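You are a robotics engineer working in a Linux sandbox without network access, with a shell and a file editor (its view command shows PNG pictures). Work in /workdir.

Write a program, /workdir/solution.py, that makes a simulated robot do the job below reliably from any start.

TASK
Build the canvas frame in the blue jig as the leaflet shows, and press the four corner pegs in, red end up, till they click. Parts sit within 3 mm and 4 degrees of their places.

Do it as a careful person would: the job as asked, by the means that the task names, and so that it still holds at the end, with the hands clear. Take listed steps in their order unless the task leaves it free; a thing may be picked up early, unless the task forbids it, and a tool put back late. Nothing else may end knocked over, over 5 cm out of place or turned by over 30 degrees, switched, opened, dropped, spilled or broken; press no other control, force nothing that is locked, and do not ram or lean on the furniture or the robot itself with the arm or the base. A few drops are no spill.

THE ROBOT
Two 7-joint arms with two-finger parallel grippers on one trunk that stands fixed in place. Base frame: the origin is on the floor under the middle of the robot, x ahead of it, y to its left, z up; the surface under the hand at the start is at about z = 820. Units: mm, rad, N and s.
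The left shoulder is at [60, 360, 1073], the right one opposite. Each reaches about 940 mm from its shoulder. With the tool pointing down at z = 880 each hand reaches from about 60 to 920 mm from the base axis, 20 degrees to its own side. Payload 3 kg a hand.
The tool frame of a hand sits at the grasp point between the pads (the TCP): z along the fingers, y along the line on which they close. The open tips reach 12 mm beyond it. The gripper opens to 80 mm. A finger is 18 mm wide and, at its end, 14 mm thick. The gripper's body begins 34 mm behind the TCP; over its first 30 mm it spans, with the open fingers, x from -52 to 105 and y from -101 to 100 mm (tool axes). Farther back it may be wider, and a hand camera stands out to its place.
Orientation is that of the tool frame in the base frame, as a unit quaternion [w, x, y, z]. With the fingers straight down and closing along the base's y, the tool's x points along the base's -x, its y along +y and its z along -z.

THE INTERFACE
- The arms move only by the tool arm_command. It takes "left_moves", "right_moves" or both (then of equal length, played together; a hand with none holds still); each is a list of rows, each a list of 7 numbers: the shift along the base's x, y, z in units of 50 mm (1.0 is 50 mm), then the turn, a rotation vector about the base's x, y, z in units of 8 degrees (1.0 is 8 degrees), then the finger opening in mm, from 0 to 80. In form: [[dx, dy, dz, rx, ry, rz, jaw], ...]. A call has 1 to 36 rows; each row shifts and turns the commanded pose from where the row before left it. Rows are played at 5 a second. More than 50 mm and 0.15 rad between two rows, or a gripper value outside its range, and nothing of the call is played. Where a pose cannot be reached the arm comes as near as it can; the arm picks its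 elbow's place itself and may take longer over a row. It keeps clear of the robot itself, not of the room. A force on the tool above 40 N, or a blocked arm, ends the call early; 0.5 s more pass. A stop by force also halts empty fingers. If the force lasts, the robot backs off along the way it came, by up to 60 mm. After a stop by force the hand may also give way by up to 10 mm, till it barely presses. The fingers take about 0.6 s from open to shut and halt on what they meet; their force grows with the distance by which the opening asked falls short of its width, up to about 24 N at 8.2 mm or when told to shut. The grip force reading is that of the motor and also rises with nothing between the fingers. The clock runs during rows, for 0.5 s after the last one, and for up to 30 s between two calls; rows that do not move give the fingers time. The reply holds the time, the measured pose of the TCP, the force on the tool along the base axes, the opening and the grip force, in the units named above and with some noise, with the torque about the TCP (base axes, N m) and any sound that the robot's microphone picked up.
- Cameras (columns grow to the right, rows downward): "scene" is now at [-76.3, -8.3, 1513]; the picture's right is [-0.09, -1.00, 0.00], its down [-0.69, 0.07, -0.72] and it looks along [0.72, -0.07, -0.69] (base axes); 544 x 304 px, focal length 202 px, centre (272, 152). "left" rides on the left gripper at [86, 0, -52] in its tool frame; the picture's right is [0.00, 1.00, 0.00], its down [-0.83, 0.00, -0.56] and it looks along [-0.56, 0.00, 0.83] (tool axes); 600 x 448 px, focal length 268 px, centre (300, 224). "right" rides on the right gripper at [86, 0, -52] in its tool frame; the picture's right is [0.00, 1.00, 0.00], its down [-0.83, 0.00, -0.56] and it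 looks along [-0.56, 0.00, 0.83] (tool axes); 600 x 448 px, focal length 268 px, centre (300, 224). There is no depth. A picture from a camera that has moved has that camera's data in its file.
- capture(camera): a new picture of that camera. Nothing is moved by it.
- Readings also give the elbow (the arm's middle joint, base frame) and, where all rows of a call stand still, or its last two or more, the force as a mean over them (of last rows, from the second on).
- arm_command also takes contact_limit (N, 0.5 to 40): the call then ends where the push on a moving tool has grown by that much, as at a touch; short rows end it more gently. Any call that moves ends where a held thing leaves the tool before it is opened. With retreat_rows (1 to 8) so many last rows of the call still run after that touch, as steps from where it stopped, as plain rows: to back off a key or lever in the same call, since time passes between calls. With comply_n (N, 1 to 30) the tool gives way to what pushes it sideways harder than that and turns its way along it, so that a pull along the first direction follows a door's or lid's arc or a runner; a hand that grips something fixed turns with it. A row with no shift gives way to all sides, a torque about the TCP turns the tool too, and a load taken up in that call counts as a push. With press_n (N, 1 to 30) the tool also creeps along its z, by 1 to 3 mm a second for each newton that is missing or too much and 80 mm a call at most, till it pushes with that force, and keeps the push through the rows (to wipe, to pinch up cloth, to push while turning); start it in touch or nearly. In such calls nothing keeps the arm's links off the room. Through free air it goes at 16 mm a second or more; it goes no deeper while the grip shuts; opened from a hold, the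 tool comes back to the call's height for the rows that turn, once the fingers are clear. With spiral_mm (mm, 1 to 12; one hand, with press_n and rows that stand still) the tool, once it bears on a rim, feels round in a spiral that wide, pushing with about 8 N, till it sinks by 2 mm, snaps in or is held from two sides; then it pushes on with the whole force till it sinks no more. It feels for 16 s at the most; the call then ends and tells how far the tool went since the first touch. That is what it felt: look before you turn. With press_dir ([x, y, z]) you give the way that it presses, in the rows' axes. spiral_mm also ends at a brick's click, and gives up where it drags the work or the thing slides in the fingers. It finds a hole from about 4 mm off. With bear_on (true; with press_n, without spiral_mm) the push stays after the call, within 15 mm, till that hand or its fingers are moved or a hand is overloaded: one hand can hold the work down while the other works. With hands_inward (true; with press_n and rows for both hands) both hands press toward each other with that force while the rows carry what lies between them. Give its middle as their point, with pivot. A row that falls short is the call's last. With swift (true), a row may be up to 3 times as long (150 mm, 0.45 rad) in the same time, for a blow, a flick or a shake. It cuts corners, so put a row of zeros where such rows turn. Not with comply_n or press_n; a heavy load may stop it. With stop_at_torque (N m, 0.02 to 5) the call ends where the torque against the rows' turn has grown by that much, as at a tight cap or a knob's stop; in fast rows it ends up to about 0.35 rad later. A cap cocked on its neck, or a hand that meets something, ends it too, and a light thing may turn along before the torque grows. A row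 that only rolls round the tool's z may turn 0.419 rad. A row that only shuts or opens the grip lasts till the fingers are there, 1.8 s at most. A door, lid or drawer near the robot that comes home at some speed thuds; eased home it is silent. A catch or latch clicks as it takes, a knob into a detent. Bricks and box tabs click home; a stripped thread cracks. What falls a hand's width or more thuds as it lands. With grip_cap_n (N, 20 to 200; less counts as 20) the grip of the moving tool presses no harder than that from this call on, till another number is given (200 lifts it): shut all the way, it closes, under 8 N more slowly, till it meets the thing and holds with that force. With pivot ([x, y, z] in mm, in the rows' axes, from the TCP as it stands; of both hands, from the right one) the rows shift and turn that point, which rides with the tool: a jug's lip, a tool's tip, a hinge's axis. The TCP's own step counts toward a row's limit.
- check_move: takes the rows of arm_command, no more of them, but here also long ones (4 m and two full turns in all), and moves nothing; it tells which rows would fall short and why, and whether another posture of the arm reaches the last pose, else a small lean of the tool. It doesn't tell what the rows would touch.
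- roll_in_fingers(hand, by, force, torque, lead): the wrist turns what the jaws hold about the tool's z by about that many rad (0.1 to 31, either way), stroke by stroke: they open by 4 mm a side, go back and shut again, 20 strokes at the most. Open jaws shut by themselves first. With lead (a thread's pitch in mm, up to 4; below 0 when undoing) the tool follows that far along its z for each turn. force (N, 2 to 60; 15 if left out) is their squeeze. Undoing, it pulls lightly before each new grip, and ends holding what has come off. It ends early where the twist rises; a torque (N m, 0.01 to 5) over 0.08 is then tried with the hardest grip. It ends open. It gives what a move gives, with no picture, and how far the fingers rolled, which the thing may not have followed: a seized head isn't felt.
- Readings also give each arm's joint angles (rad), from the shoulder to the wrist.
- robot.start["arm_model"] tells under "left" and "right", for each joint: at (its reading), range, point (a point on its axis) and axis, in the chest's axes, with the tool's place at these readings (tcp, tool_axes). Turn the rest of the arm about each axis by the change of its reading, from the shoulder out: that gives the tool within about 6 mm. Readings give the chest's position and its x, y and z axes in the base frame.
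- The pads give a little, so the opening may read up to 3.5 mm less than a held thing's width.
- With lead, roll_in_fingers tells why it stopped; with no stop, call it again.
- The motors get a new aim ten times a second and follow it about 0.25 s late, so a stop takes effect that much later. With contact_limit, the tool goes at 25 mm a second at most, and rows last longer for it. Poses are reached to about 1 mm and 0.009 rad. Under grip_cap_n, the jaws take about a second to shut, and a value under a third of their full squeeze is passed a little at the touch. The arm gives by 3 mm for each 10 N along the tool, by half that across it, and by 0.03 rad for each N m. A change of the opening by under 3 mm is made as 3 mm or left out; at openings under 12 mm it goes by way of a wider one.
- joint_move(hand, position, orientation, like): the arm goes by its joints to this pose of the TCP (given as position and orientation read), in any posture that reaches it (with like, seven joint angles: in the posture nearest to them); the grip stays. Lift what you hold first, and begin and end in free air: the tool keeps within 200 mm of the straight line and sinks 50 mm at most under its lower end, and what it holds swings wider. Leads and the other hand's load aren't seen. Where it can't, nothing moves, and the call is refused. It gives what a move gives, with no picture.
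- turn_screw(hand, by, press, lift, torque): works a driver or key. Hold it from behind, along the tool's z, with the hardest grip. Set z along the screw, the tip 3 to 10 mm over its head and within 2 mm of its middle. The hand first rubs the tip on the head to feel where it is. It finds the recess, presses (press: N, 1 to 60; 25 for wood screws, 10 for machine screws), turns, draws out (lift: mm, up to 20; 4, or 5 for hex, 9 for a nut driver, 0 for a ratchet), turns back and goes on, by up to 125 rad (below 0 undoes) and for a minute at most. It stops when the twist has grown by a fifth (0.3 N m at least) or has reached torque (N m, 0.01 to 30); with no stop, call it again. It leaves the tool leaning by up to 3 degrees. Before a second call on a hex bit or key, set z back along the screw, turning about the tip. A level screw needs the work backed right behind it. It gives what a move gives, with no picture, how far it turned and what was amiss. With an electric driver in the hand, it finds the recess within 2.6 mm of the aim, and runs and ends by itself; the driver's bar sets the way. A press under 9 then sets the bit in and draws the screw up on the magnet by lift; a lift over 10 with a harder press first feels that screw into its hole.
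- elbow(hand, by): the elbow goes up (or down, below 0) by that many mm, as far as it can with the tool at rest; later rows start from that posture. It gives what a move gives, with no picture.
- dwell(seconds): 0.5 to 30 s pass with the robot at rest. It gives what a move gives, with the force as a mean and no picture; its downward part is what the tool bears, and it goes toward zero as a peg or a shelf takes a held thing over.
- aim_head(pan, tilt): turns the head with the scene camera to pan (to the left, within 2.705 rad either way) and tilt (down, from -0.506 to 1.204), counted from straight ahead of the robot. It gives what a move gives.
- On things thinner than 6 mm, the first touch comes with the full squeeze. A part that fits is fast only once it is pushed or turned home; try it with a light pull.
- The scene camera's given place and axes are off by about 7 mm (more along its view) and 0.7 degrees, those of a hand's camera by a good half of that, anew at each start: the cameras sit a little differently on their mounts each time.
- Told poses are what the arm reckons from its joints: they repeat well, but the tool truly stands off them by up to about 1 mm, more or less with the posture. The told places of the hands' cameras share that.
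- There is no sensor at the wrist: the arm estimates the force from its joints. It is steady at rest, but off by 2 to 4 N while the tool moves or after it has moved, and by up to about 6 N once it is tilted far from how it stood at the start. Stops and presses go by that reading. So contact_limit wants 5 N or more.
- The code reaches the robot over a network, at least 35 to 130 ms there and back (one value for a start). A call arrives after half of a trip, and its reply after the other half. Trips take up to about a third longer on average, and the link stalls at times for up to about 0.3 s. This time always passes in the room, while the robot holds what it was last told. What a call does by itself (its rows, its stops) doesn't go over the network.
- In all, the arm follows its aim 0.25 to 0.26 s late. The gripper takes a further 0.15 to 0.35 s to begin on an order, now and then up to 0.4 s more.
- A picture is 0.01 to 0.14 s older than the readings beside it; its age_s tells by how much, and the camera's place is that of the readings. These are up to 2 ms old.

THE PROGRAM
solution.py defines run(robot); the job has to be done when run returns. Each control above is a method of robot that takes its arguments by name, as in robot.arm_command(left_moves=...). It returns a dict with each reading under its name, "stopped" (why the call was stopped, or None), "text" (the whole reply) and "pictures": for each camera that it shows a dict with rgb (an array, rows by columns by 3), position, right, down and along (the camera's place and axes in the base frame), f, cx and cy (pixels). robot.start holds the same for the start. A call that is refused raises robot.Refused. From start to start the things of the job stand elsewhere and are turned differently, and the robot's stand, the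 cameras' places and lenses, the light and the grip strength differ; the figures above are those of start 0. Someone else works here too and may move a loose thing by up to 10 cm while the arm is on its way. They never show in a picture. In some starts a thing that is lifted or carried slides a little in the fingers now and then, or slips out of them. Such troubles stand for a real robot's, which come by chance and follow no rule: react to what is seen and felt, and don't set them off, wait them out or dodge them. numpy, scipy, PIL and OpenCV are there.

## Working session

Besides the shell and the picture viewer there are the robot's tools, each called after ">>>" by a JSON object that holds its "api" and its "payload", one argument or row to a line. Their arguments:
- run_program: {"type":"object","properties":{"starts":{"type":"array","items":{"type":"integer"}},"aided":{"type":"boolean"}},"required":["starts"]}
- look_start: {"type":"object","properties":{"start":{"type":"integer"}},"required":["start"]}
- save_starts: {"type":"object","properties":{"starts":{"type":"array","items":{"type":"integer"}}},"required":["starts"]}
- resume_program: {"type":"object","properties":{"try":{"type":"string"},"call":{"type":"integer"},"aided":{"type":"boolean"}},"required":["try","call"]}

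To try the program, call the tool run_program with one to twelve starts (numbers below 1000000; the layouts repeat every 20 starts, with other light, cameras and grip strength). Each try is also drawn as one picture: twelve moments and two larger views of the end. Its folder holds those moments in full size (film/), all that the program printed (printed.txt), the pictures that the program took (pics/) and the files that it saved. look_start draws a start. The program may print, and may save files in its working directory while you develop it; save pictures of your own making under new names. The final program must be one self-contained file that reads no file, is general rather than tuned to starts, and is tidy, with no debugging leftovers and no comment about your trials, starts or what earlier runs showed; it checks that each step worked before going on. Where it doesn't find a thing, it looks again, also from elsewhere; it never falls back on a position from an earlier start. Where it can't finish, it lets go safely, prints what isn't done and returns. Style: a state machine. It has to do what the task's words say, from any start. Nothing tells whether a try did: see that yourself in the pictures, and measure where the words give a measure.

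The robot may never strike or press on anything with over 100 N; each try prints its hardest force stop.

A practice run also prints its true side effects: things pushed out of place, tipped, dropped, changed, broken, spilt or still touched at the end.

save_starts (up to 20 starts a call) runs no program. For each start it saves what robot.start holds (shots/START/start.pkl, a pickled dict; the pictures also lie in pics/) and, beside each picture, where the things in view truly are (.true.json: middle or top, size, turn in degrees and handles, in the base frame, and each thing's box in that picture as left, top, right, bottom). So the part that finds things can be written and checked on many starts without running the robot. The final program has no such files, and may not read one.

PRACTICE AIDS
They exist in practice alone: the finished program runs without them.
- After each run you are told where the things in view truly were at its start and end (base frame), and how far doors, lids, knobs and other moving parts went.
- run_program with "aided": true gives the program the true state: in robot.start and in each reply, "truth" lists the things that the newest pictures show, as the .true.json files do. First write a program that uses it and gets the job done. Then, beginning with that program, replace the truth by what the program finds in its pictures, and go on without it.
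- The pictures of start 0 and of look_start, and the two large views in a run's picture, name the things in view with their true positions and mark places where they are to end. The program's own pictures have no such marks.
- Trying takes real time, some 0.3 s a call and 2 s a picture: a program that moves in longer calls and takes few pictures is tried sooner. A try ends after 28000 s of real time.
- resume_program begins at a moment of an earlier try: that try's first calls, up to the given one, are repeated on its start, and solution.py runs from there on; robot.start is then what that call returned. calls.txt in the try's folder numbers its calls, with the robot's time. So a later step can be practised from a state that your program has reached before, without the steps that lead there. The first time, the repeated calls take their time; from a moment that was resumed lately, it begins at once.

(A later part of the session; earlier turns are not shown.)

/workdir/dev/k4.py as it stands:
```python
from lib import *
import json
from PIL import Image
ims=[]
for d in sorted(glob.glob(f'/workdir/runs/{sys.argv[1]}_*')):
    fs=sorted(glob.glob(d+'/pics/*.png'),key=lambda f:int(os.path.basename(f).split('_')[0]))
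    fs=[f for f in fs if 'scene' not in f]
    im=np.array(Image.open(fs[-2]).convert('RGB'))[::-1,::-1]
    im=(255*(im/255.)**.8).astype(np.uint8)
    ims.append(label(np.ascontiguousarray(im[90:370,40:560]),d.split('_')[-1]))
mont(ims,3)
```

View /workdir/view/m.png

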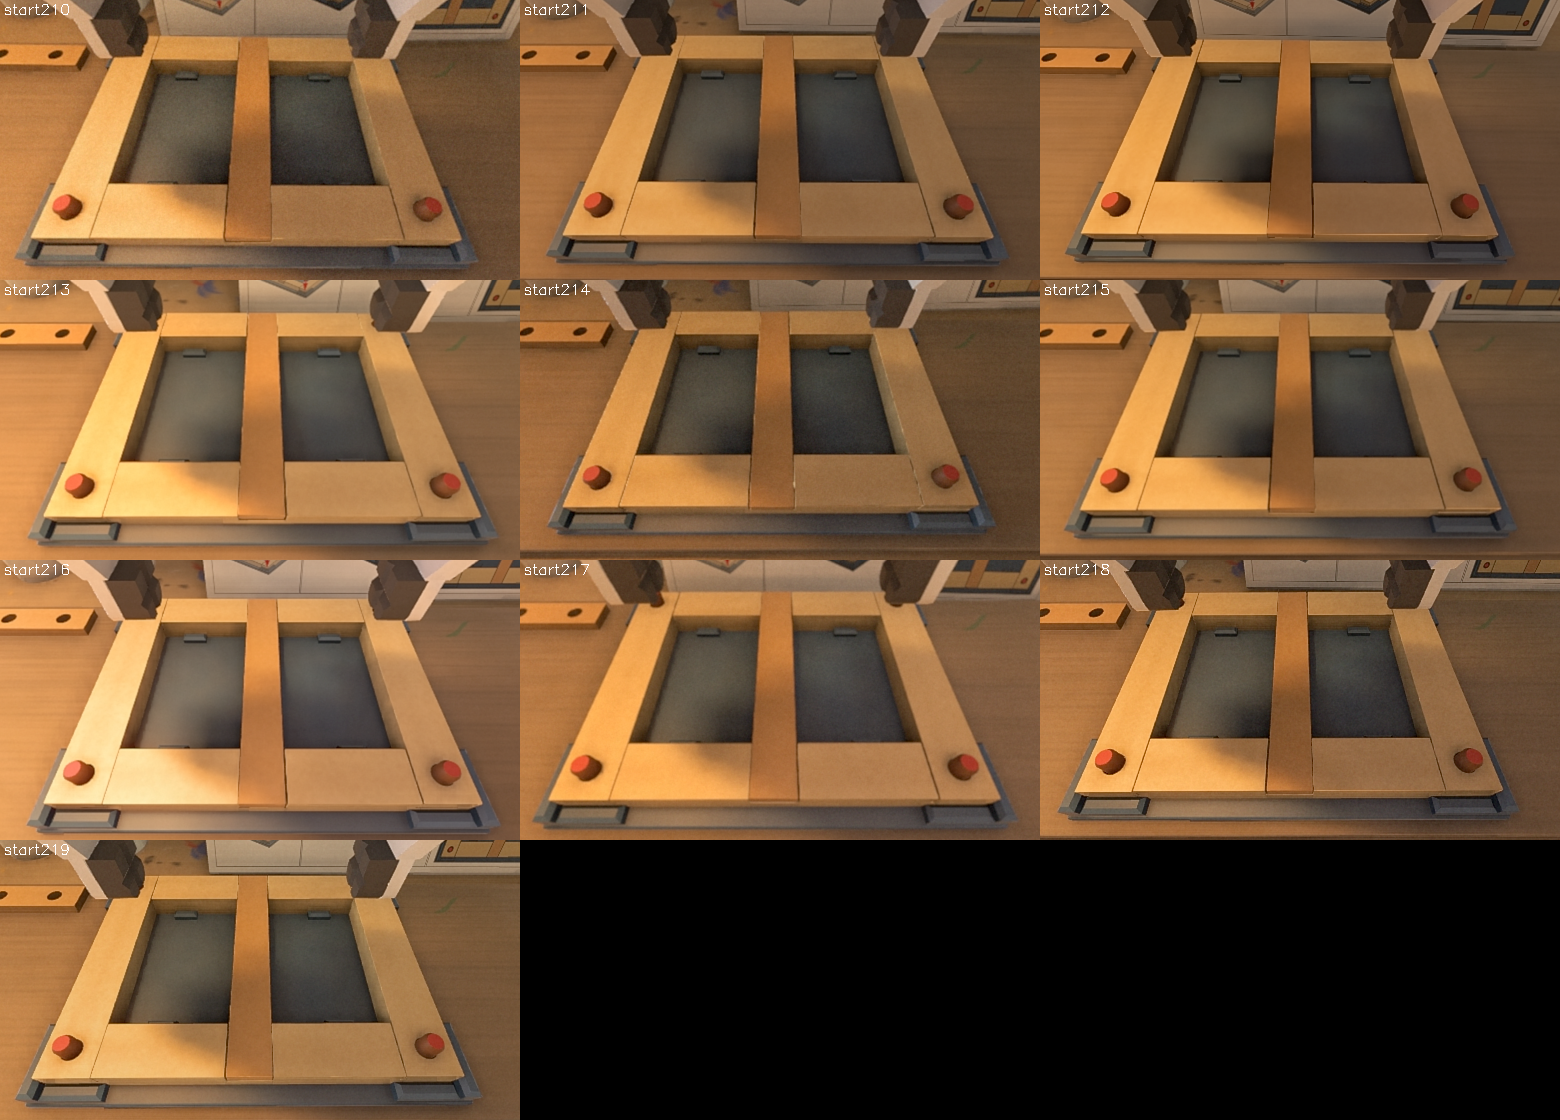

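View /workdir/runs/032_start210/film.png

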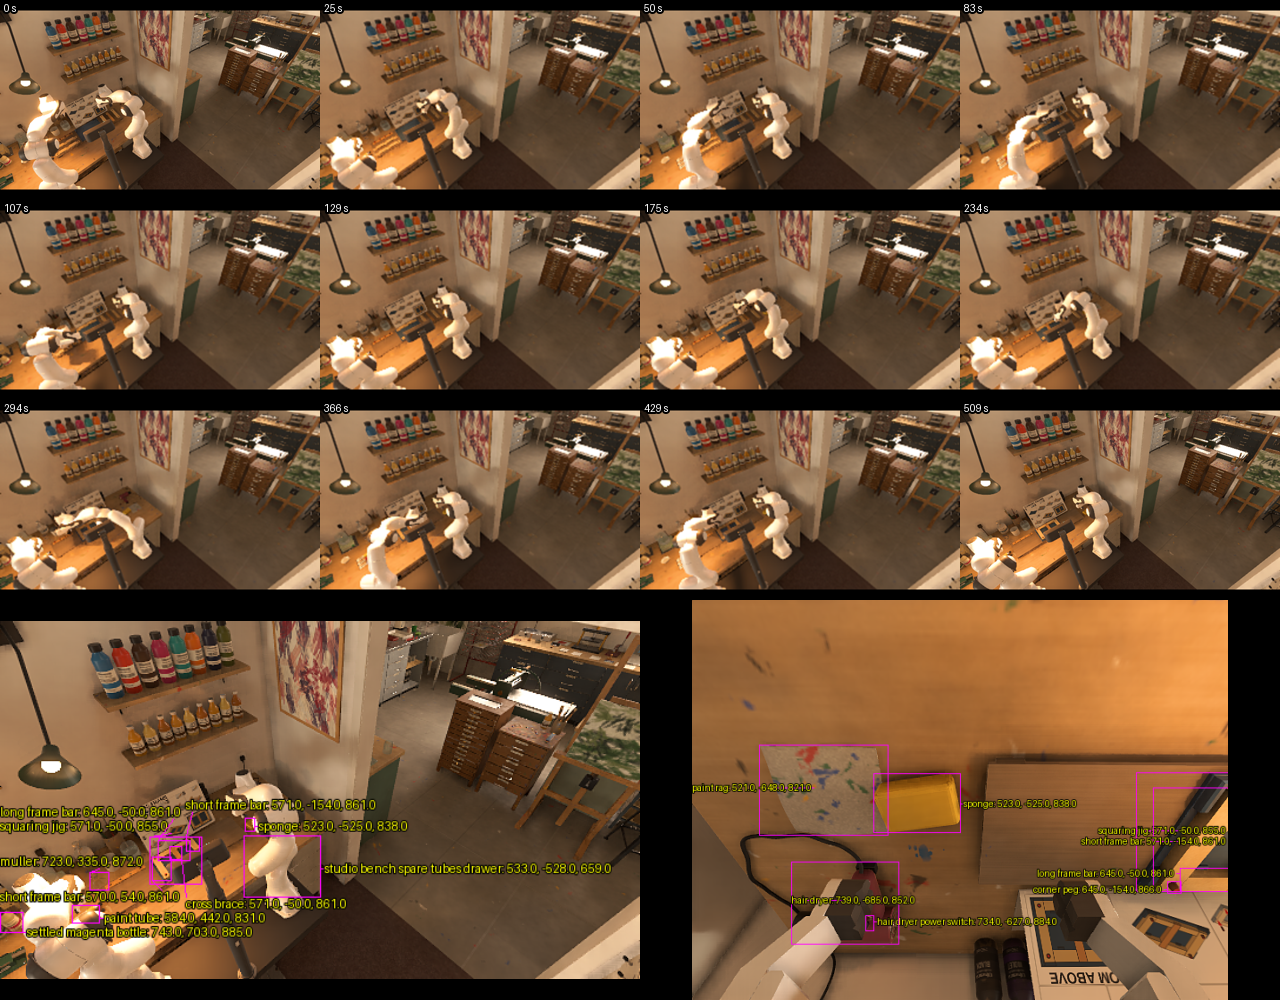

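>>> {"api": "run_program", "payload": {
  "starts": [300,301,302,303,304,305,306,307,308,309]
}}

```text
start 300: the program ran to its end; ended at 431 s after 270 calls; force stops 0; side effects: none; picture: runs/033_start300/film.png
truly, at the start (base frame, mm): squaring jig middle [621.0, -50.0, 855.0], turned -90.0 degrees; long frame bar middle [543.0, 218.0, 855.0], turned -90.0 degrees; short frame bar middle [621.0, -240.0, 855.0], turned 0.0 degrees; long frame bar middle [618.0, 218.0, 855.0], turned -90.0 degrees; short frame bar middle [621.0, -390.0, 855.0], turned 0.0 degrees; cross brace middle [621.0, -315.0, 855.0], turned 0.0 degrees; corner peg middle [701.0, 295.0, 860.0], turned -90.0 degrees; corner peg middle [701.0, 243.0, 860.0], turned -90.0 degrees; corner peg middle [701.0, 191.0, 860.0], turned -90.0 degrees; corner peg middle [701.0, 139.0, 860.0], turned -90.0 degrees; frame parts board middle [621.0, -50.0, 837.0], turned -90.0 degrees; tube cap middle [538.0, 371.0, 841.0], turned 91.0 degrees; tube cap middle [586.0, 371.0, 841.0], turned 91.0 degrees; tube cap middle [634.0, 371.0, 841.0], turned 91.0 degrees; canvas frame leaflet middle [840.0, -187.0, 963.0], turned -89.0 degrees; muller middle [773.0, 335.0, 872.0], turned -90.0 degrees
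truly, at the end (base frame, mm): squaring jig middle [621.0, -50.0, 855.0], turned -90.0 degrees; long frame bar middle [547.0, -50.0, 861.0], turned -90.0 degrees; short frame bar middle [621.0, 54.0, 861.0], turned 0.0 degrees; long frame bar middle [695.0, -50.0, 861.0], turned -90.0 degrees; short frame bar middle [620.0, -154.0, 861.0], turned 0.0 degrees; cross brace middle [621.0, -49.0, 861.0], turned 0.0 degrees; corner peg middle [695.0, 54.0, 866.0], turned -90.0 degrees; corner peg middle [547.0, -154.0, 866.0], turned -91.0 degrees; corner peg middle [695.0, -154.0, 866.0], turned -90.0 degrees; paint tube middle [538.0, 442.0, 831.0], turned 91.0 degrees; tube cap middle [538.0, 371.0, 841.0], turned 91.0 degrees; sponge middle [573.0, -525.0, 838.0]; paint tube middle [586.0, 442.0, 831.0], turned 91.0 degrees; tube cap middle [586.0, 371.0, 841.0], turned 91.0 degrees; paint tube middle [634.0, 442.0, 831.0], turned 91.0 degrees; tube cap middle [634.0, 371.0, 841.0], turned 91.0 degrees
truly, parts that move: studio bench spare tubes drawer slides from 0 (shut) to 523 (open) mm: 0 at the start, 0 to 0 on the way, 0 at the end; hair dryer power switch turns from 0 (shut) to 50 (open) degrees: -0 at the start, -0 to -0 on the way, -0 at the end
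The frame is built and pegged.

start 301: the program ran to its end; ended at 435 s after 272 calls; force stops 0; side effects: none; picture: runs/033_start301/film.png
truly, at the start (base frame, mm): squaring jig middle [571.0, -50.0, 855.0], turned -90.0 degrees; long frame bar middle [493.0, 218.0, 855.0], turned -90.0 degrees; short frame bar middle [571.0, -240.0, 855.0], turned 0.0 degrees; long frame bar middle [568.0, 218.0, 855.0], turned -90.0 degrees; short frame bar middle [571.0, -390.0, 855.0], turned 0.0 degrees; cross brace middle [571.0, -315.0, 855.0], turned 0.0 degrees; corner peg middle [651.0, 295.0, 860.0], turned -90.0 degrees; corner peg middle [651.0, 243.0, 860.0], turned -90.0 degrees; corner peg middle [651.0, 191.0, 860.0], turned -90.0 degrees; corner peg middle [651.0, 139.0, 860.0], turned -90.0 degrees; filbert brush middle [898.0, 203.0, 964.0], turned 126.0 degrees; muller middle [723.0, 335.0, 872.0], turned -90.0 degrees; medium bottle pump middle [910.0, 335.0, 983.0], slid to -0.0 (shut 0.0, open 14.0); glaze cup middle [793.0, 245.0, 863.0], turned -90.0 degrees; tube cap middle [584.0, 371.0, 841.0], turned 91.0 degrees; round brush middle [888.0, 165.0, 934.0], turned -162.0 degrees
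truly, at the end (base frame, mm): squaring jig middle [571.0, -50.0, 855.0], turned -90.0 degrees; long frame bar middle [497.0, -51.0, 861.0], turned -90.0 degrees; short frame bar middle [571.0, 53.0, 861.0], turned 0.0 degrees; long frame bar middle [645.0, -50.0, 861.0], turned -90.0 degrees; short frame bar middle [571.0, -155.0, 861.0], turned 0.0 degrees; cross brace middle [571.0, -51.0, 861.0], turned 0.0 degrees; corner peg middle [645.0, 53.0, 866.0], turned -88.0 degrees; corner peg middle [645.0, -154.0, 866.0], turned -90.0 degrees; paint tube middle [488.0, 442.0, 831.0], turned 91.0 degrees; sponge middle [523.0, -525.0, 838.0]; paint tube middle [536.0, 442.0, 831.0], turned 91.0 degrees; paint tube middle [584.0, 442.0, 831.0], turned 91.0 degrees; paint rag middle [521.0, -648.0, 821.0], its own corners [[453.0, -574.0, 821.0], [449.0, -712.0, 821.0], [587.0, -720.0, 821.0], [590.0, -582.0, 821.0]], 100% lying open; paint dish middle [663.0, 575.0, 830.0], turned -90.0 degrees; muller middle [723.0, 335.0, 872.0], turned -90.0 degrees; hair dryer power switch middle [734.0, -627.0, 884.0], turned to -0.0 degrees (shut 0.0, open 50.0)
truly, parts that move: medium bottle pump slides from 0 (shut) to 14 (open) mm: -0 at the start, -0 to -0 on the way, -0 at the end; hair dryer power switch turns from 0 (shut) to 50 (open) degrees: -0 at the start, -0 to -0 on the way, -0 at the end; studio bench spare tubes drawer slides from 0 (shut) to 523 (open) mm: 0 at the start, 0 to 0 on the way, 0 at the end; brush washer start button slides from 0 (shut) to 4 (open) mm: -0 at the start, -0 to -0 on the way, -0 at the end
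The frame is built and pegged.

start 302: the program ran to its end; ended at 453 s after 287 calls; force stops 0; side effects: none; picture: runs/033_start302/film.png
truly, at the start (base frame, mm): squaring jig middle [621.0, 50.0, 855.0], turned -90.0 degrees; long frame bar middle [543.0, 318.0, 855.0], turned -90.0 degrees; short frame bar middle [621.0, -140.0, 855.0], turned 0.0 degrees; long frame bar middle [618.0, 318.0, 855.0], turned -90.0 degrees; short frame bar middle [621.0, -290.0, 855.0], turned 0.0 degrees; cross brace middle [621.0, -215.0, 855.0], turned 0.0 degrees; corner peg middle [701.0, 395.0, 860.0], turned -90.0 degrees; corner peg middle [701.0, 343.0, 860.0], turned -90.0 degrees; corner peg middle [701.0, 291.0, 860.0], turned -90.0 degrees; corner peg middle [701.0, 239.0, 860.0], turned -90.0 degrees; canvas frame leaflet middle [848.0, -89.0, 963.0], turned -87.0 degrees; tube cap middle [538.0, 471.0, 841.0], turned 91.0 degrees; frame parts board middle [621.0, 50.0, 837.0], turned -90.0 degrees; tube cap middle [586.0, 471.0, 841.0], turned 91.0 degrees; tube cap middle [634.0, 471.0, 841.0], turned 91.0 degrees; sponge middle [573.0, -425.0, 838.0]
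truly, at the end (base frame, mm): squaring jig middle [621.0, 50.0, 855.0], turned -90.0 degrees; long frame bar middle [547.0, 51.0, 861.0], turned -90.0 degrees; short frame bar middle [620.0, 154.0, 861.0], turned 0.0 degrees; long frame bar middle [695.0, 50.0, 861.0], turned -90.0 degrees; short frame bar middle [621.0, -54.0, 861.0], turned 0.0 degrees; cross brace middle [621.0, 50.0, 861.0], turned 0.0 degrees; corner peg middle [695.0, 154.0, 866.0], turned -90.0 degrees; corner peg middle [695.0, -54.0, 866.0], turned -90.0 degrees; paint tube middle [538.0, 542.0, 831.0], turned 91.0 degrees; sponge middle [573.0, -425.0, 838.0]; paint tube middle [586.0, 542.0, 831.0], turned 91.0 degrees; paint rag middle [571.0, -548.0, 821.0], its own corners [[503.0, -474.0, 821.0], [499.0, -612.0, 821.0], [637.0, -620.0, 821.0], [640.0, -482.0, 821.0]], 100% lying open; paint tube middle [634.0, 542.0, 831.0], turned 91.0 degrees; hair dryer power switch middle [784.0, -527.0, 884.0], turned to -0.0 degrees (shut 0.0, open 50.0); muller middle [773.0, 435.0, 872.0], turned -90.0 degrees; paint dish middle [713.0, 675.0, 830.0], turned -90.0 degrees
truly, parts that move: hair dryer power switch turns from 0 (shut) to 50 (open) degrees: -0 at the start, -0 to -0 on the way, -0 at the end; studio bench spare tubes drawer slides from 0 (shut) to 523 (open) mm: 0 at the start, 0 to 0 on the way, 0 at the end; brush washer start button slides from 0 (shut) to 4 (open) mm: -0 at the start, -0 to -0 on the way, -0 at the end
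The frame is built and pegged.

start 303: the program ran to its end; ended at 427 s after 276 calls; force stops 0; side effects: none; picture: runs/033_start303/film.png
truly, at the start (base frame, mm): squaring jig middle [571.0, -100.0, 855.0], turned -90.0 degrees; long frame bar middle [493.0, 168.0, 855.0], turned -90.0 degrees; short frame bar middle [571.0, -290.0, 855.0], turned 0.0 degrees; long frame bar middle [568.0, 168.0, 855.0], turned -90.0 degrees; short frame bar middle [571.0, -440.0, 855.0], turned 0.0 degrees; cross brace middle [571.0, -365.0, 855.0], turned 0.0 degrees; corner peg middle [651.0, 245.0, 860.0], turned -90.0 degrees; corner peg middle [651.0, 193.0, 860.0], turned -90.0 degrees; corner peg middle [651.0, 141.0, 860.0], turned -90.0 degrees; corner peg middle [651.0, 89.0, 860.0], turned -90.0 degrees; tube cap middle [584.0, 321.0, 841.0], turned 91.0 degrees; tube cap middle [536.0, 321.0, 841.0], turned 91.0 degrees; muller middle [723.0, 285.0, 872.0], turned -90.0 degrees; tube cap middle [488.0, 321.0, 841.0], turned 91.0 degrees; glaze cup middle [793.0, 195.0, 863.0], turned -90.0 degrees; paint tube middle [584.0, 392.0, 831.0], turned 91.0 degrees
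truly, at the end (base frame, mm): squaring jig middle [571.0, -100.0, 855.0], turned -90.0 degrees; long frame bar middle [497.0, -100.0, 861.0], turned -90.0 degrees; short frame bar middle [571.0, 4.0, 861.0], turned 0.0 degrees; long frame bar middle [645.0, -100.0, 861.0], turned -90.0 degrees; short frame bar middle [571.0, -203.0, 861.0], turned 0.0 degrees; cross brace middle [571.0, -99.0, 861.0], turned 0.0 degrees; corner peg middle [645.0, 4.0, 866.0], turned -90.0 degrees; corner peg middle [497.0, -203.0, 866.0], turned -90.0 degrees; corner peg middle [645.0, -204.0, 866.0], turned -90.0 degrees; paint tube middle [488.0, 392.0, 831.0], turned 91.0 degrees; sponge middle [523.0, -575.0, 838.0]; paint tube middle [536.0, 392.0, 831.0], turned 91.0 degrees; tube cap middle [488.0, 321.0, 841.0], turned 91.0 degrees; tube cap middle [536.0, 321.0, 841.0], turned 91.0 degrees; paint tube middle [584.0, 392.0, 831.0], turned 91.0 degrees; tube cap middle [584.0, 321.0, 841.0], turned 91.0 degrees
truly, parts that move: hair dryer power switch turns from 0 (shut) to 50 (open) degrees: -0 at the start, -0 to -0 on the way, -0 at the end; studio bench spare tubes drawer slides from 0 (shut) to 523 (open) mm: 0 at the start, 0 to 0 on the way, 0 at the end
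The frame is built and pegged.

start 304: the program ran to its end; ended at 435 s after 276 calls; force stops 0; side effects: none; picture: runs/033_start304/film.png
truly, at the start (base frame, mm): squaring jig middle [571.0, -100.0, 855.0], turned -90.0 degrees; long frame bar middle [493.0, 168.0, 855.0], turned -90.0 degrees; short frame bar middle [571.0, -290.0, 855.0], turned 0.0 degrees; long frame bar middle [568.0, 168.0, 855.0], turned -90.0 degrees; short frame bar middle [571.0, -440.0, 855.0], turned 0.0 degrees; cross brace middle [571.0, -365.0, 855.0], turned 0.0 degrees; corner peg middle [651.0, 245.0, 860.0], turned -90.0 degrees; corner peg middle [651.0, 193.0, 860.0], turned -90.0 degrees; corner peg middle [651.0, 141.0, 860.0], turned -90.0 degrees; corner peg middle [651.0, 89.0, 860.0], turned -90.0 degrees; muller middle [723.0, 285.0, 872.0], turned -90.0 degrees; tube cap middle [584.0, 321.0, 841.0], turned 91.0 degrees; glaze cup middle [793.0, 195.0, 863.0], turned -90.0 degrees; filbert brush middle [898.0, 153.0, 964.0], turned 126.0 degrees; canvas frame leaflet middle [772.0, -256.0, 963.0], turned -89.0 degrees; tube cap middle [536.0, 321.0, 841.0], turned 91.0 degrees
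truly, at the end (base frame, mm): squaring jig middle [571.0, -100.0, 855.0], turned -90.0 degrees; long frame bar middle [497.0, -100.0, 861.0], turned -90.0 degrees; short frame bar middle [570.0, 4.0, 861.0], turned 0.0 degrees; long frame bar middle [645.0, -100.0, 861.0], turned -90.0 degrees; short frame bar middle [571.0, -204.0, 861.0], turned 0.0 degrees; cross brace middle [571.0, -100.0, 861.0], turned 0.0 degrees; corner peg middle [645.0, 4.0, 866.0], turned -90.0 degrees; corner peg middle [497.0, -204.0, 866.0], turned -90.0 degrees; corner peg middle [645.0, -204.0, 866.0], turned -91.0 degrees; paint tube middle [488.0, 392.0, 831.0], turned 91.0 degrees; sponge middle [523.0, -575.0, 838.0]; paint dish middle [663.0, 525.0, 830.0], turned -90.0 degrees; paint rag middle [521.0, -698.0, 821.0], its own corners [[453.0, -624.0, 821.0], [449.0, -762.0, 821.0], [587.0, -770.0, 821.0], [590.0, -632.0, 821.0]], 100% lying open; muller middle [723.0, 285.0, 872.0], turned -90.0 degrees; studio bench spare tubes drawer middle [533.0, -578.0, 659.0], slid to 0.0 (shut 0.0, open 523.0); canvas frame leaflet middle [772.0, -256.0, 963.0], turned -89.0 degrees
truly, parts that move: hair dryer power switch turns from 0 (shut) to 50 (open) degrees: -0 at the start, -0 to -0 on the way, -0 at the end; studio bench spare tubes drawer slides from 0 (shut) to 523 (open) mm: 0 at the start, 0 to 0 on the way, 0 at the end; medium bottle pump slides from 0 (shut) to 14 (open) mm: -0 at the start, -0 to -0 on the way, -0 at the end; brush washer start button slides from 0 (shut) to 4 (open) mm: -0 at the start, -0 to -0 on the way, -0 at the end
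The frame is built and pegged.

start 305: the program ran to its end; ended at 439 s after 270 calls; force stops 0; side effects: none; picture: runs/033_start305/film.png
truly, at the start (base frame, mm): squaring jig middle [621.0, -150.0, 855.0], turned -90.0 degrees; long frame bar middle [543.0, 118.0, 855.0], turned -90.0 degrees; short frame bar middle [621.0, -340.0, 855.0], turned 0.0 degrees; long frame bar middle [618.0, 118.0, 855.0], turned -90.0 degrees; short frame bar middle [621.0, -490.0, 855.0], turned 0.0 degrees; cross brace middle [621.0, -415.0, 855.0], turned 0.0 degrees; corner peg middle [701.0, 195.0, 860.0], turned -90.0 degrees; corner peg middle [701.0, 143.0, 860.0], turned -90.0 degrees; corner peg middle [701.0, 91.0, 860.0], turned -90.0 degrees; corner peg middle [701.0, 39.0, 860.0], turned -90.0 degrees; tube cap middle [634.0, 271.0, 841.0], turned 91.0 degrees; muller middle [773.0, 235.0, 872.0], turned -90.0 degrees; tube cap middle [586.0, 271.0, 841.0], turned 91.0 degrees; tube cap middle [538.0, 271.0, 841.0], turned 91.0 degrees; glaze cup middle [843.0, 145.0, 863.0], turned -90.0 degrees; rinsing jar middle [843.0, 35.0, 870.0], turned -90.0 degrees
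truly, at the end (base frame, mm): squaring jig middle [621.0, -150.0, 855.0], turned -90.0 degrees; long frame bar middle [547.0, -151.0, 861.0], turned -90.0 degrees; short frame bar middle [621.0, -46.0, 861.0], turned 0.0 degrees; long frame bar middle [695.0, -150.0, 861.0], turned -90.0 degrees; short frame bar middle [621.0, -254.0, 861.0], turned 0.0 degrees; cross brace middle [621.0, -150.0, 861.0], turned 0.0 degrees; corner peg middle [547.0, -47.0, 866.0], turned -90.0 degrees; corner peg middle [695.0, -46.0, 866.0], turned -89.0 degrees; corner peg middle [547.0, -254.0, 866.0], turned -89.0 degrees; corner peg middle [695.0, -254.0, 866.0], turned -91.0 degrees; paint tube middle [538.0, 342.0, 831.0], turned 91.0 degrees; paint tube middle [586.0, 342.0, 831.0], turned 91.0 degrees; sponge middle [573.0, -625.0, 838.0]; tube cap middle [538.0, 271.0, 841.0], turned 91.0 degrees; paint tube middle [634.0, 342.0, 831.0], turned 91.0 degrees; tube cap middle [586.0, 271.0, 841.0], turned 91.0 degrees
truly, parts that move: hair dryer power switch turns from 0 (shut) to 50 (open) degrees: -0 at the start, -0 to -0 on the way, -0 at the end
The frame is built and pegged.

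start 306: the program ran to its end; ended at 437 s after 270 calls; force stops 0; side effects: none; picture: runs/033_start306/film.png
truly, at the start (base frame, mm): squaring jig middle [571.0, -50.0, 855.0], turned -90.0 degrees; long frame bar middle [493.0, 218.0, 855.0], turned -90.0 degrees; short frame bar middle [571.0, -240.0, 855.0], turned 0.0 degrees; long frame bar middle [568.0, 218.0, 855.0], turned -90.0 degrees; short frame bar middle [571.0, -390.0, 855.0], turned 0.0 degrees; cross brace middle [571.0, -315.0, 855.0], turned 0.0 degrees; corner peg middle [651.0, 295.0, 860.0], turned -90.0 degrees; corner peg middle [651.0, 243.0, 860.0], turned -90.0 degrees; corner peg middle [651.0, 191.0, 860.0], turned -90.0 degrees; corner peg middle [651.0, 139.0, 860.0], turned -90.0 degrees; rinsing jar middle [793.0, 135.0, 870.0], turned -90.0 degrees; frame parts board middle [571.0, -50.0, 837.0], turned -90.0 degrees; tube cap middle [584.0, 371.0, 841.0], turned 91.0 degrees; tube cap middle [536.0, 371.0, 841.0], turned 91.0 degrees; muller middle [723.0, 335.0, 872.0], turned -90.0 degrees; glaze cup middle [793.0, 245.0, 863.0], turned -90.0 degrees
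truly, at the end (base frame, mm): squaring jig middle [571.0, -50.0, 855.0], turned -90.0 degrees; long frame bar middle [497.0, -51.0, 861.0], turned -90.0 degrees; short frame bar middle [570.0, 54.0, 861.0], turned 0.0 degrees; long frame bar middle [645.0, -50.0, 861.0], turned -90.0 degrees; short frame bar middle [571.0, -154.0, 861.0], turned 0.0 degrees; cross brace middle [571.0, -50.0, 861.0], turned 0.0 degrees; corner peg middle [645.0, 54.0, 866.0], turned -89.0 degrees; corner peg middle [645.0, -154.0, 866.0], turned -89.0 degrees; sponge middle [523.0, -525.0, 838.0]; paint rag middle [521.0, -648.0, 821.0], its own corners [[453.0, -574.0, 821.0], [449.0, -712.0, 821.0], [587.0, -720.0, 821.0], [590.0, -582.0, 821.0]], 100% lying open; paint dish middle [663.0, 575.0, 830.0], turned -90.0 degrees; muller middle [723.0, 335.0, 872.0], turned -90.0 degrees; hair dryer power switch middle [734.0, -627.0, 884.0], turned to -0.0 degrees (shut 0.0, open 50.0); bottle cap middle [743.0, 703.0, 963.0], turned -87.0 degrees; studio bench spare tubes drawer middle [533.0, -528.0, 659.0], slid to 0.0 (shut 0.0, open 523.0); settled magenta bottle middle [743.0, 703.0, 885.0], turned -87.0 degrees
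truly, parts that move: hair dryer power switch turns from 0 (shut) to 50 (open) degrees: -0 at the start, -0 to -0 on the way, -0 at the end; studio bench spare tubes drawer slides from 0 (shut) to 523 (open) mm: 0 at the start, 0 to 0 on the way, 0 at the end; brush washer start button slides from 0 (shut) to 4 (open) mm: -0 at the start, -0 to -0 on the way, -0 at the end
The frame is built and pegged.

start 307: the program ran to its end; ended at 440 s after 278 calls; force stops 0; side effects: none; picture: runs/033_start307/film.png
truly, at the start (base frame, mm): squaring jig middle [571.0, -50.0, 855.0], turned -90.0 degrees; long frame bar middle [493.0, 218.0, 855.0], turned -90.0 degrees; short frame bar middle [571.0, -240.0, 855.0], turned 0.0 degrees; long frame bar middle [568.0, 218.0, 855.0], turned -90.0 degrees; short frame bar middle [571.0, -390.0, 855.0], turned 0.0 degrees; cross brace middle [571.0, -315.0, 855.0], turned 0.0 degrees; corner peg middle [651.0, 295.0, 860.0], turned -90.0 degrees; corner peg middle [651.0, 243.0, 860.0], turned -90.0 degrees; corner peg middle [651.0, 191.0, 860.0], turned -90.0 degrees; corner peg middle [651.0, 139.0, 860.0], turned -90.0 degrees; tube cap middle [536.0, 371.0, 841.0], turned 91.0 degrees; tube cap middle [584.0, 371.0, 841.0], turned 91.0 degrees; tube cap middle [488.0, 371.0, 841.0], turned 91.0 degrees; muller middle [723.0, 335.0, 872.0], turned -90.0 degrees; frame parts board middle [571.0, -50.0, 837.0], turned -90.0 degrees; rinsing jar middle [793.0, 135.0, 870.0], turned -90.0 degrees
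truly, at the end (base frame, mm): squaring jig middle [571.0, -50.0, 855.0], turned -90.0 degrees; long frame bar middle [497.0, -51.0, 861.0], turned -90.0 degrees; short frame bar middle [570.0, 54.0, 861.0], turned 0.0 degrees; long frame bar middle [645.0, -50.0, 861.0], turned -90.0 degrees; short frame bar middle [571.0, -154.0, 861.0], turned 0.0 degrees; cross brace middle [571.0, -50.0, 861.0], turned 1.0 degrees; corner peg middle [645.0, 54.0, 866.0], turned -91.0 degrees; corner peg middle [645.0, -153.0, 866.0], turned -90.0 degrees; paint tube middle [488.0, 442.0, 831.0], turned 91.0 degrees; sponge middle [523.0, -525.0, 838.0]; paint tube middle [536.0, 442.0, 831.0], turned 91.0 degrees; paint tube middle [584.0, 442.0, 831.0], turned 91.0 degrees; paint rag middle [521.0, -648.0, 821.0], its own corners [[453.0, -574.0, 821.0], [449.0, -712.0, 821.0], [587.0, -720.0, 821.0], [590.0, -582.0, 821.0]], 100% lying open; paint dish middle [663.0, 575.0, 830.0], turned -90.0 degrees; muller middle [723.0, 335.0, 872.0], turned -90.0 degrees; bottle cap middle [743.0, 703.0, 963.0], turned -87.0 degrees
truly, parts that move: hair dryer power switch turns from 0 (shut) to 50 (open) degrees: -0 at the start, -0 to -0 on the way, -0 at the end; studio bench spare tubes drawer slides from 0 (shut) to 523 (open) mm: 0 at the start, 0 to 0 on the way, 0 at the end; medium bottle pump slides from 0 (shut) to 14 (open) mm: -0 at the start, -0 to -0 on the way, -0 at the end; brush washer start button slides from 0 (shut) to 4 (open) mm: -0 at the start, -0 to -0 on the way, -0 at the end
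The frame is built and pegged.

start 308: the program ran to its end; ended at 417 s after 271 calls; force stops 0; side effects: none; picture: runs/033_start308/film.png
truly, at the start (base frame, mm): squaring jig middle [571.0, -100.0, 855.0], turned -90.0 degrees; long frame bar middle [493.0, 168.0, 855.0], turned -90.0 degrees; short frame bar middle [571.0, -290.0, 855.0], turned 0.0 degrees; long frame bar middle [568.0, 168.0, 855.0], turned -90.0 degrees; short frame bar middle [571.0, -440.0, 855.0], turned 0.0 degrees; cross brace middle [571.0, -365.0, 855.0], turned 0.0 degrees; corner peg middle [651.0, 245.0, 860.0], turned -90.0 degrees; corner peg middle [651.0, 193.0, 860.0], turned -90.0 degrees; corner peg middle [651.0, 141.0, 860.0], turned -90.0 degrees; corner peg middle [651.0, 89.0, 860.0], turned -90.0 degrees; tube cap middle [584.0, 321.0, 841.0], turned 91.0 degrees; tube cap middle [536.0, 321.0, 841.0], turned 91.0 degrees; muller middle [723.0, 285.0, 872.0], turned -90.0 degrees; tube cap middle [488.0, 321.0, 841.0], turned 91.0 degrees; glaze cup middle [793.0, 195.0, 863.0], turned -90.0 degrees; paint tube middle [584.0, 392.0, 831.0], turned 91.0 degrees
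truly, at the end (base frame, mm): squaring jig middle [571.0, -100.0, 855.0], turned -90.0 degrees; long frame bar middle [497.0, -100.0, 861.0], turned -90.0 degrees; short frame bar middle [571.0, 4.0, 861.0], turned 0.0 degrees; long frame bar middle [645.0, -100.0, 861.0], turned -90.0 degrees; short frame bar middle [571.0, -204.0, 861.0], turned 0.0 degrees; cross brace middle [571.0, -100.0, 861.0], turned 0.0 degrees; corner peg middle [645.0, 4.0, 866.0], turned -89.0 degrees; corner peg middle [497.0, -204.0, 866.0], turned -90.0 degrees; corner peg middle [645.0, -204.0, 866.0], turned -90.0 degrees; paint tube middle [488.0, 392.0, 831.0], turned 91.0 degrees; sponge middle [523.0, -575.0, 838.0]; paint tube middle [536.0, 392.0, 831.0], turned 91.0 degrees; paint tube middle [584.0, 392.0, 831.0], turned 91.0 degrees; paint rag middle [521.0, -698.0, 821.0], its own corners [[453.0, -624.0, 821.0], [449.0, -762.0, 821.0], [587.0, -770.0, 821.0], [590.0, -632.0, 821.0]], 100% lying open; bottle cap middle [743.0, 653.0, 963.0], turned -87.0 degrees; muller middle [723.0, 285.0, 872.0], turned -90.0 degrees
truly, parts that move: hair dryer power switch turns from 0 (shut) to 50 (open) degrees: -0 at the start, -0 to -0 on the way, -0 at the end; brush washer start button slides from 0 (shut) to 4 (open) mm: -0 at the start, -0 to -0 on the way, -0 at the end
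The frame is built and pegged.

start 309: the program ran to its end; ended at 434 s after 278 calls; force stops 0; side effects: none; picture: runs/033_start309/film.png
truly, at the start (base frame, mm): squaring jig middle [571.0, 0.0, 855.0], turned -90.0 degrees; long frame bar middle [493.0, 268.0, 855.0], turned -90.0 degrees; short frame bar middle [571.0, -190.0, 855.0], turned 0.0 degrees; long frame bar middle [568.0, 268.0, 855.0], turned -90.0 degrees; short frame bar middle [571.0, -340.0, 855.0], turned 0.0 degrees; cross brace middle [571.0, -265.0, 855.0], turned 0.0 degrees; corner peg middle [651.0, 345.0, 860.0], turned -90.0 degrees; corner peg middle [651.0, 293.0, 860.0], turned -90.0 degrees; corner peg middle [651.0, 241.0, 860.0], turned -90.0 degrees; corner peg middle [651.0, 189.0, 860.0], turned -90.0 degrees; filbert brush middle [898.0, 253.0, 964.0], turned 126.0 degrees; muller middle [723.0, 385.0, 872.0], turned -90.0 degrees; glaze cup middle [793.0, 295.0, 863.0], turned -90.0 degrees; round brush middle [888.0, 215.0, 934.0], turned -162.0 degrees; rinsing jar middle [793.0, 185.0, 870.0], turned -90.0 degrees; tube cap middle [584.0, 421.0, 841.0], turned 91.0 degrees
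truly, at the end (base frame, mm): squaring jig middle [571.0, 0.0, 855.0], turned -90.0 degrees; long frame bar middle [497.0, 0.0, 861.0], turned -90.0 degrees; short frame bar middle [571.0, 103.0, 861.0], turned 0.0 degrees; long frame bar middle [645.0, -1.0, 861.0], turned -90.0 degrees; short frame bar middle [571.0, -104.0, 861.0], turned 0.0 degrees; cross brace middle [571.0, 0.0, 861.0], turned 0.0 degrees; corner peg middle [645.0, 103.0, 866.0], turned -90.0 degrees; corner peg middle [645.0, -105.0, 866.0], turned -91.0 degrees; tube cap middle [488.0, 421.0, 841.0], turned 91.0 degrees; paint tube middle [488.0, 492.0, 831.0], turned 91.0 degrees; sponge middle [523.0, -475.0, 838.0]; tube cap middle [536.0, 421.0, 841.0], turned 91.0 degrees; paint tube middle [536.0, 492.0, 831.0], turned 91.0 degrees; tube cap middle [584.0, 421.0, 841.0], turned 91.0 degrees; paint tube middle [584.0, 492.0, 831.0], turned 91.0 degrees; paint rag middle [521.0, -598.0, 821.0], its own corners [[453.0, -524.0, 821.0], [449.0, -662.0, 821.0], [587.0, -670.0, 821.0], [590.0, -532.0, 821.0]], 100% lying open
truly, parts that move: hair dryer power switch turns from 0 (shut) to 50 (open) degrees: -0 at the start, -0 to -0 on the way, -0 at the end; studio bench spare tubes drawer slides from 0 (shut) to 523 (open) mm: 0 at the start, 0 to 0 on the way, 0 at the end; brush washer start button slides from 0 (shut) to 4 (open) mm: -0 at the start, -0 to -0 on the way, -0 at the end
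The frame is built and pegged.
```

```bash
cd /workdir; md5sum solution.py runs/032_start210/solution.py runs/033_start309/solution.py; for d in runs/033_*; do echo "$d slips: $(grep -c dwell $d/calls.txt) printed: $(cat $d/printed.txt | tr '\n' ' ')"; done; cd dev; python3 k4.py 033
```

```text
e8c6cda6152c1ac2aae423dfa64aeb24  solution.py
e8c6cda6152c1ac2aae423dfa64aeb24  runs/032_start210/solution.py
e8c6cda6152c1ac2aae423dfa64aeb24  runs/033_start309/solution.py
runs/033_start300 slips: 0 printed: The frame is built and pegged. 
runs/033_start301 slips: 0 printed: The frame is built and pegged. 
runs/033_start302 slips: 0 printed: The frame is built and pegged. 
runs/033_start303 slips: 0 printed: The frame is built and pegged. 
runs/033_start304 slips: 0 printed: The frame is built and pegged. 
runs/033_start305 slips: 0 printed: The frame is built and pegged. 
runs/033_start306 slips: 0 printed: The frame is built and pegged. 
runs/033_start307 slips: 0 printed: The frame is built and pegged. 
runs/033_start308 slips: 0 printed: The frame is built and pegged. 
runs/033_start309 slips: 0 printed: The frame is built and pegged. 
```

View /workdir/view/m.png

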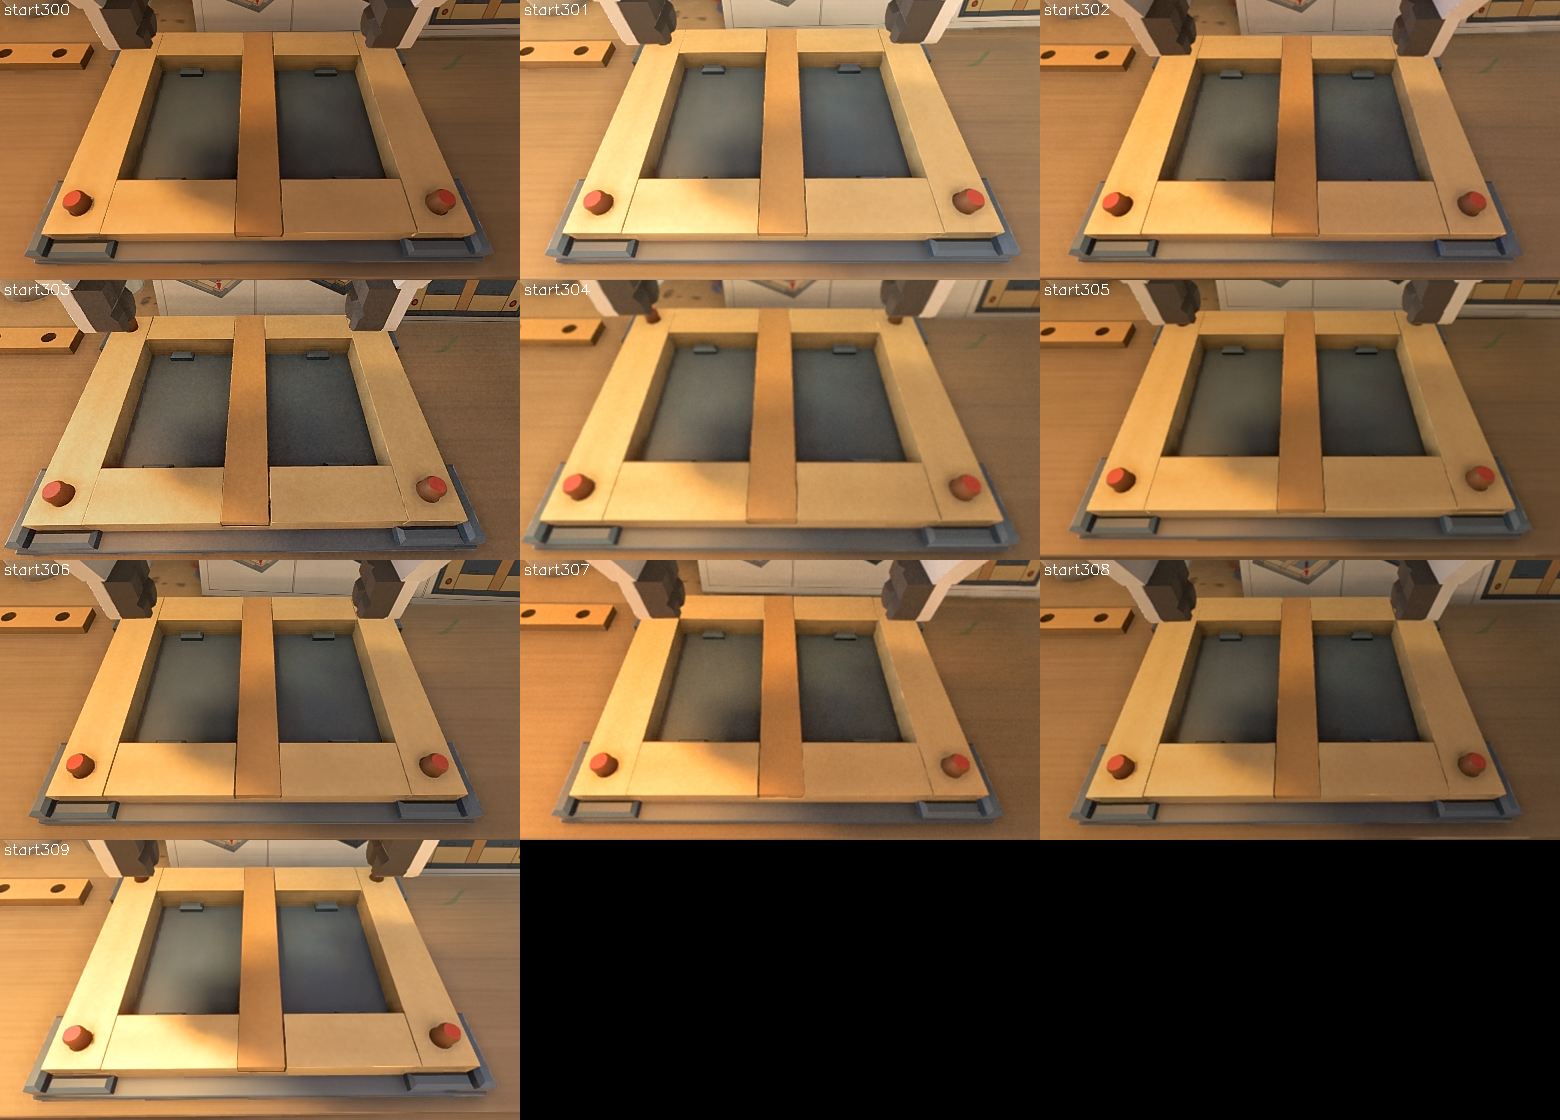

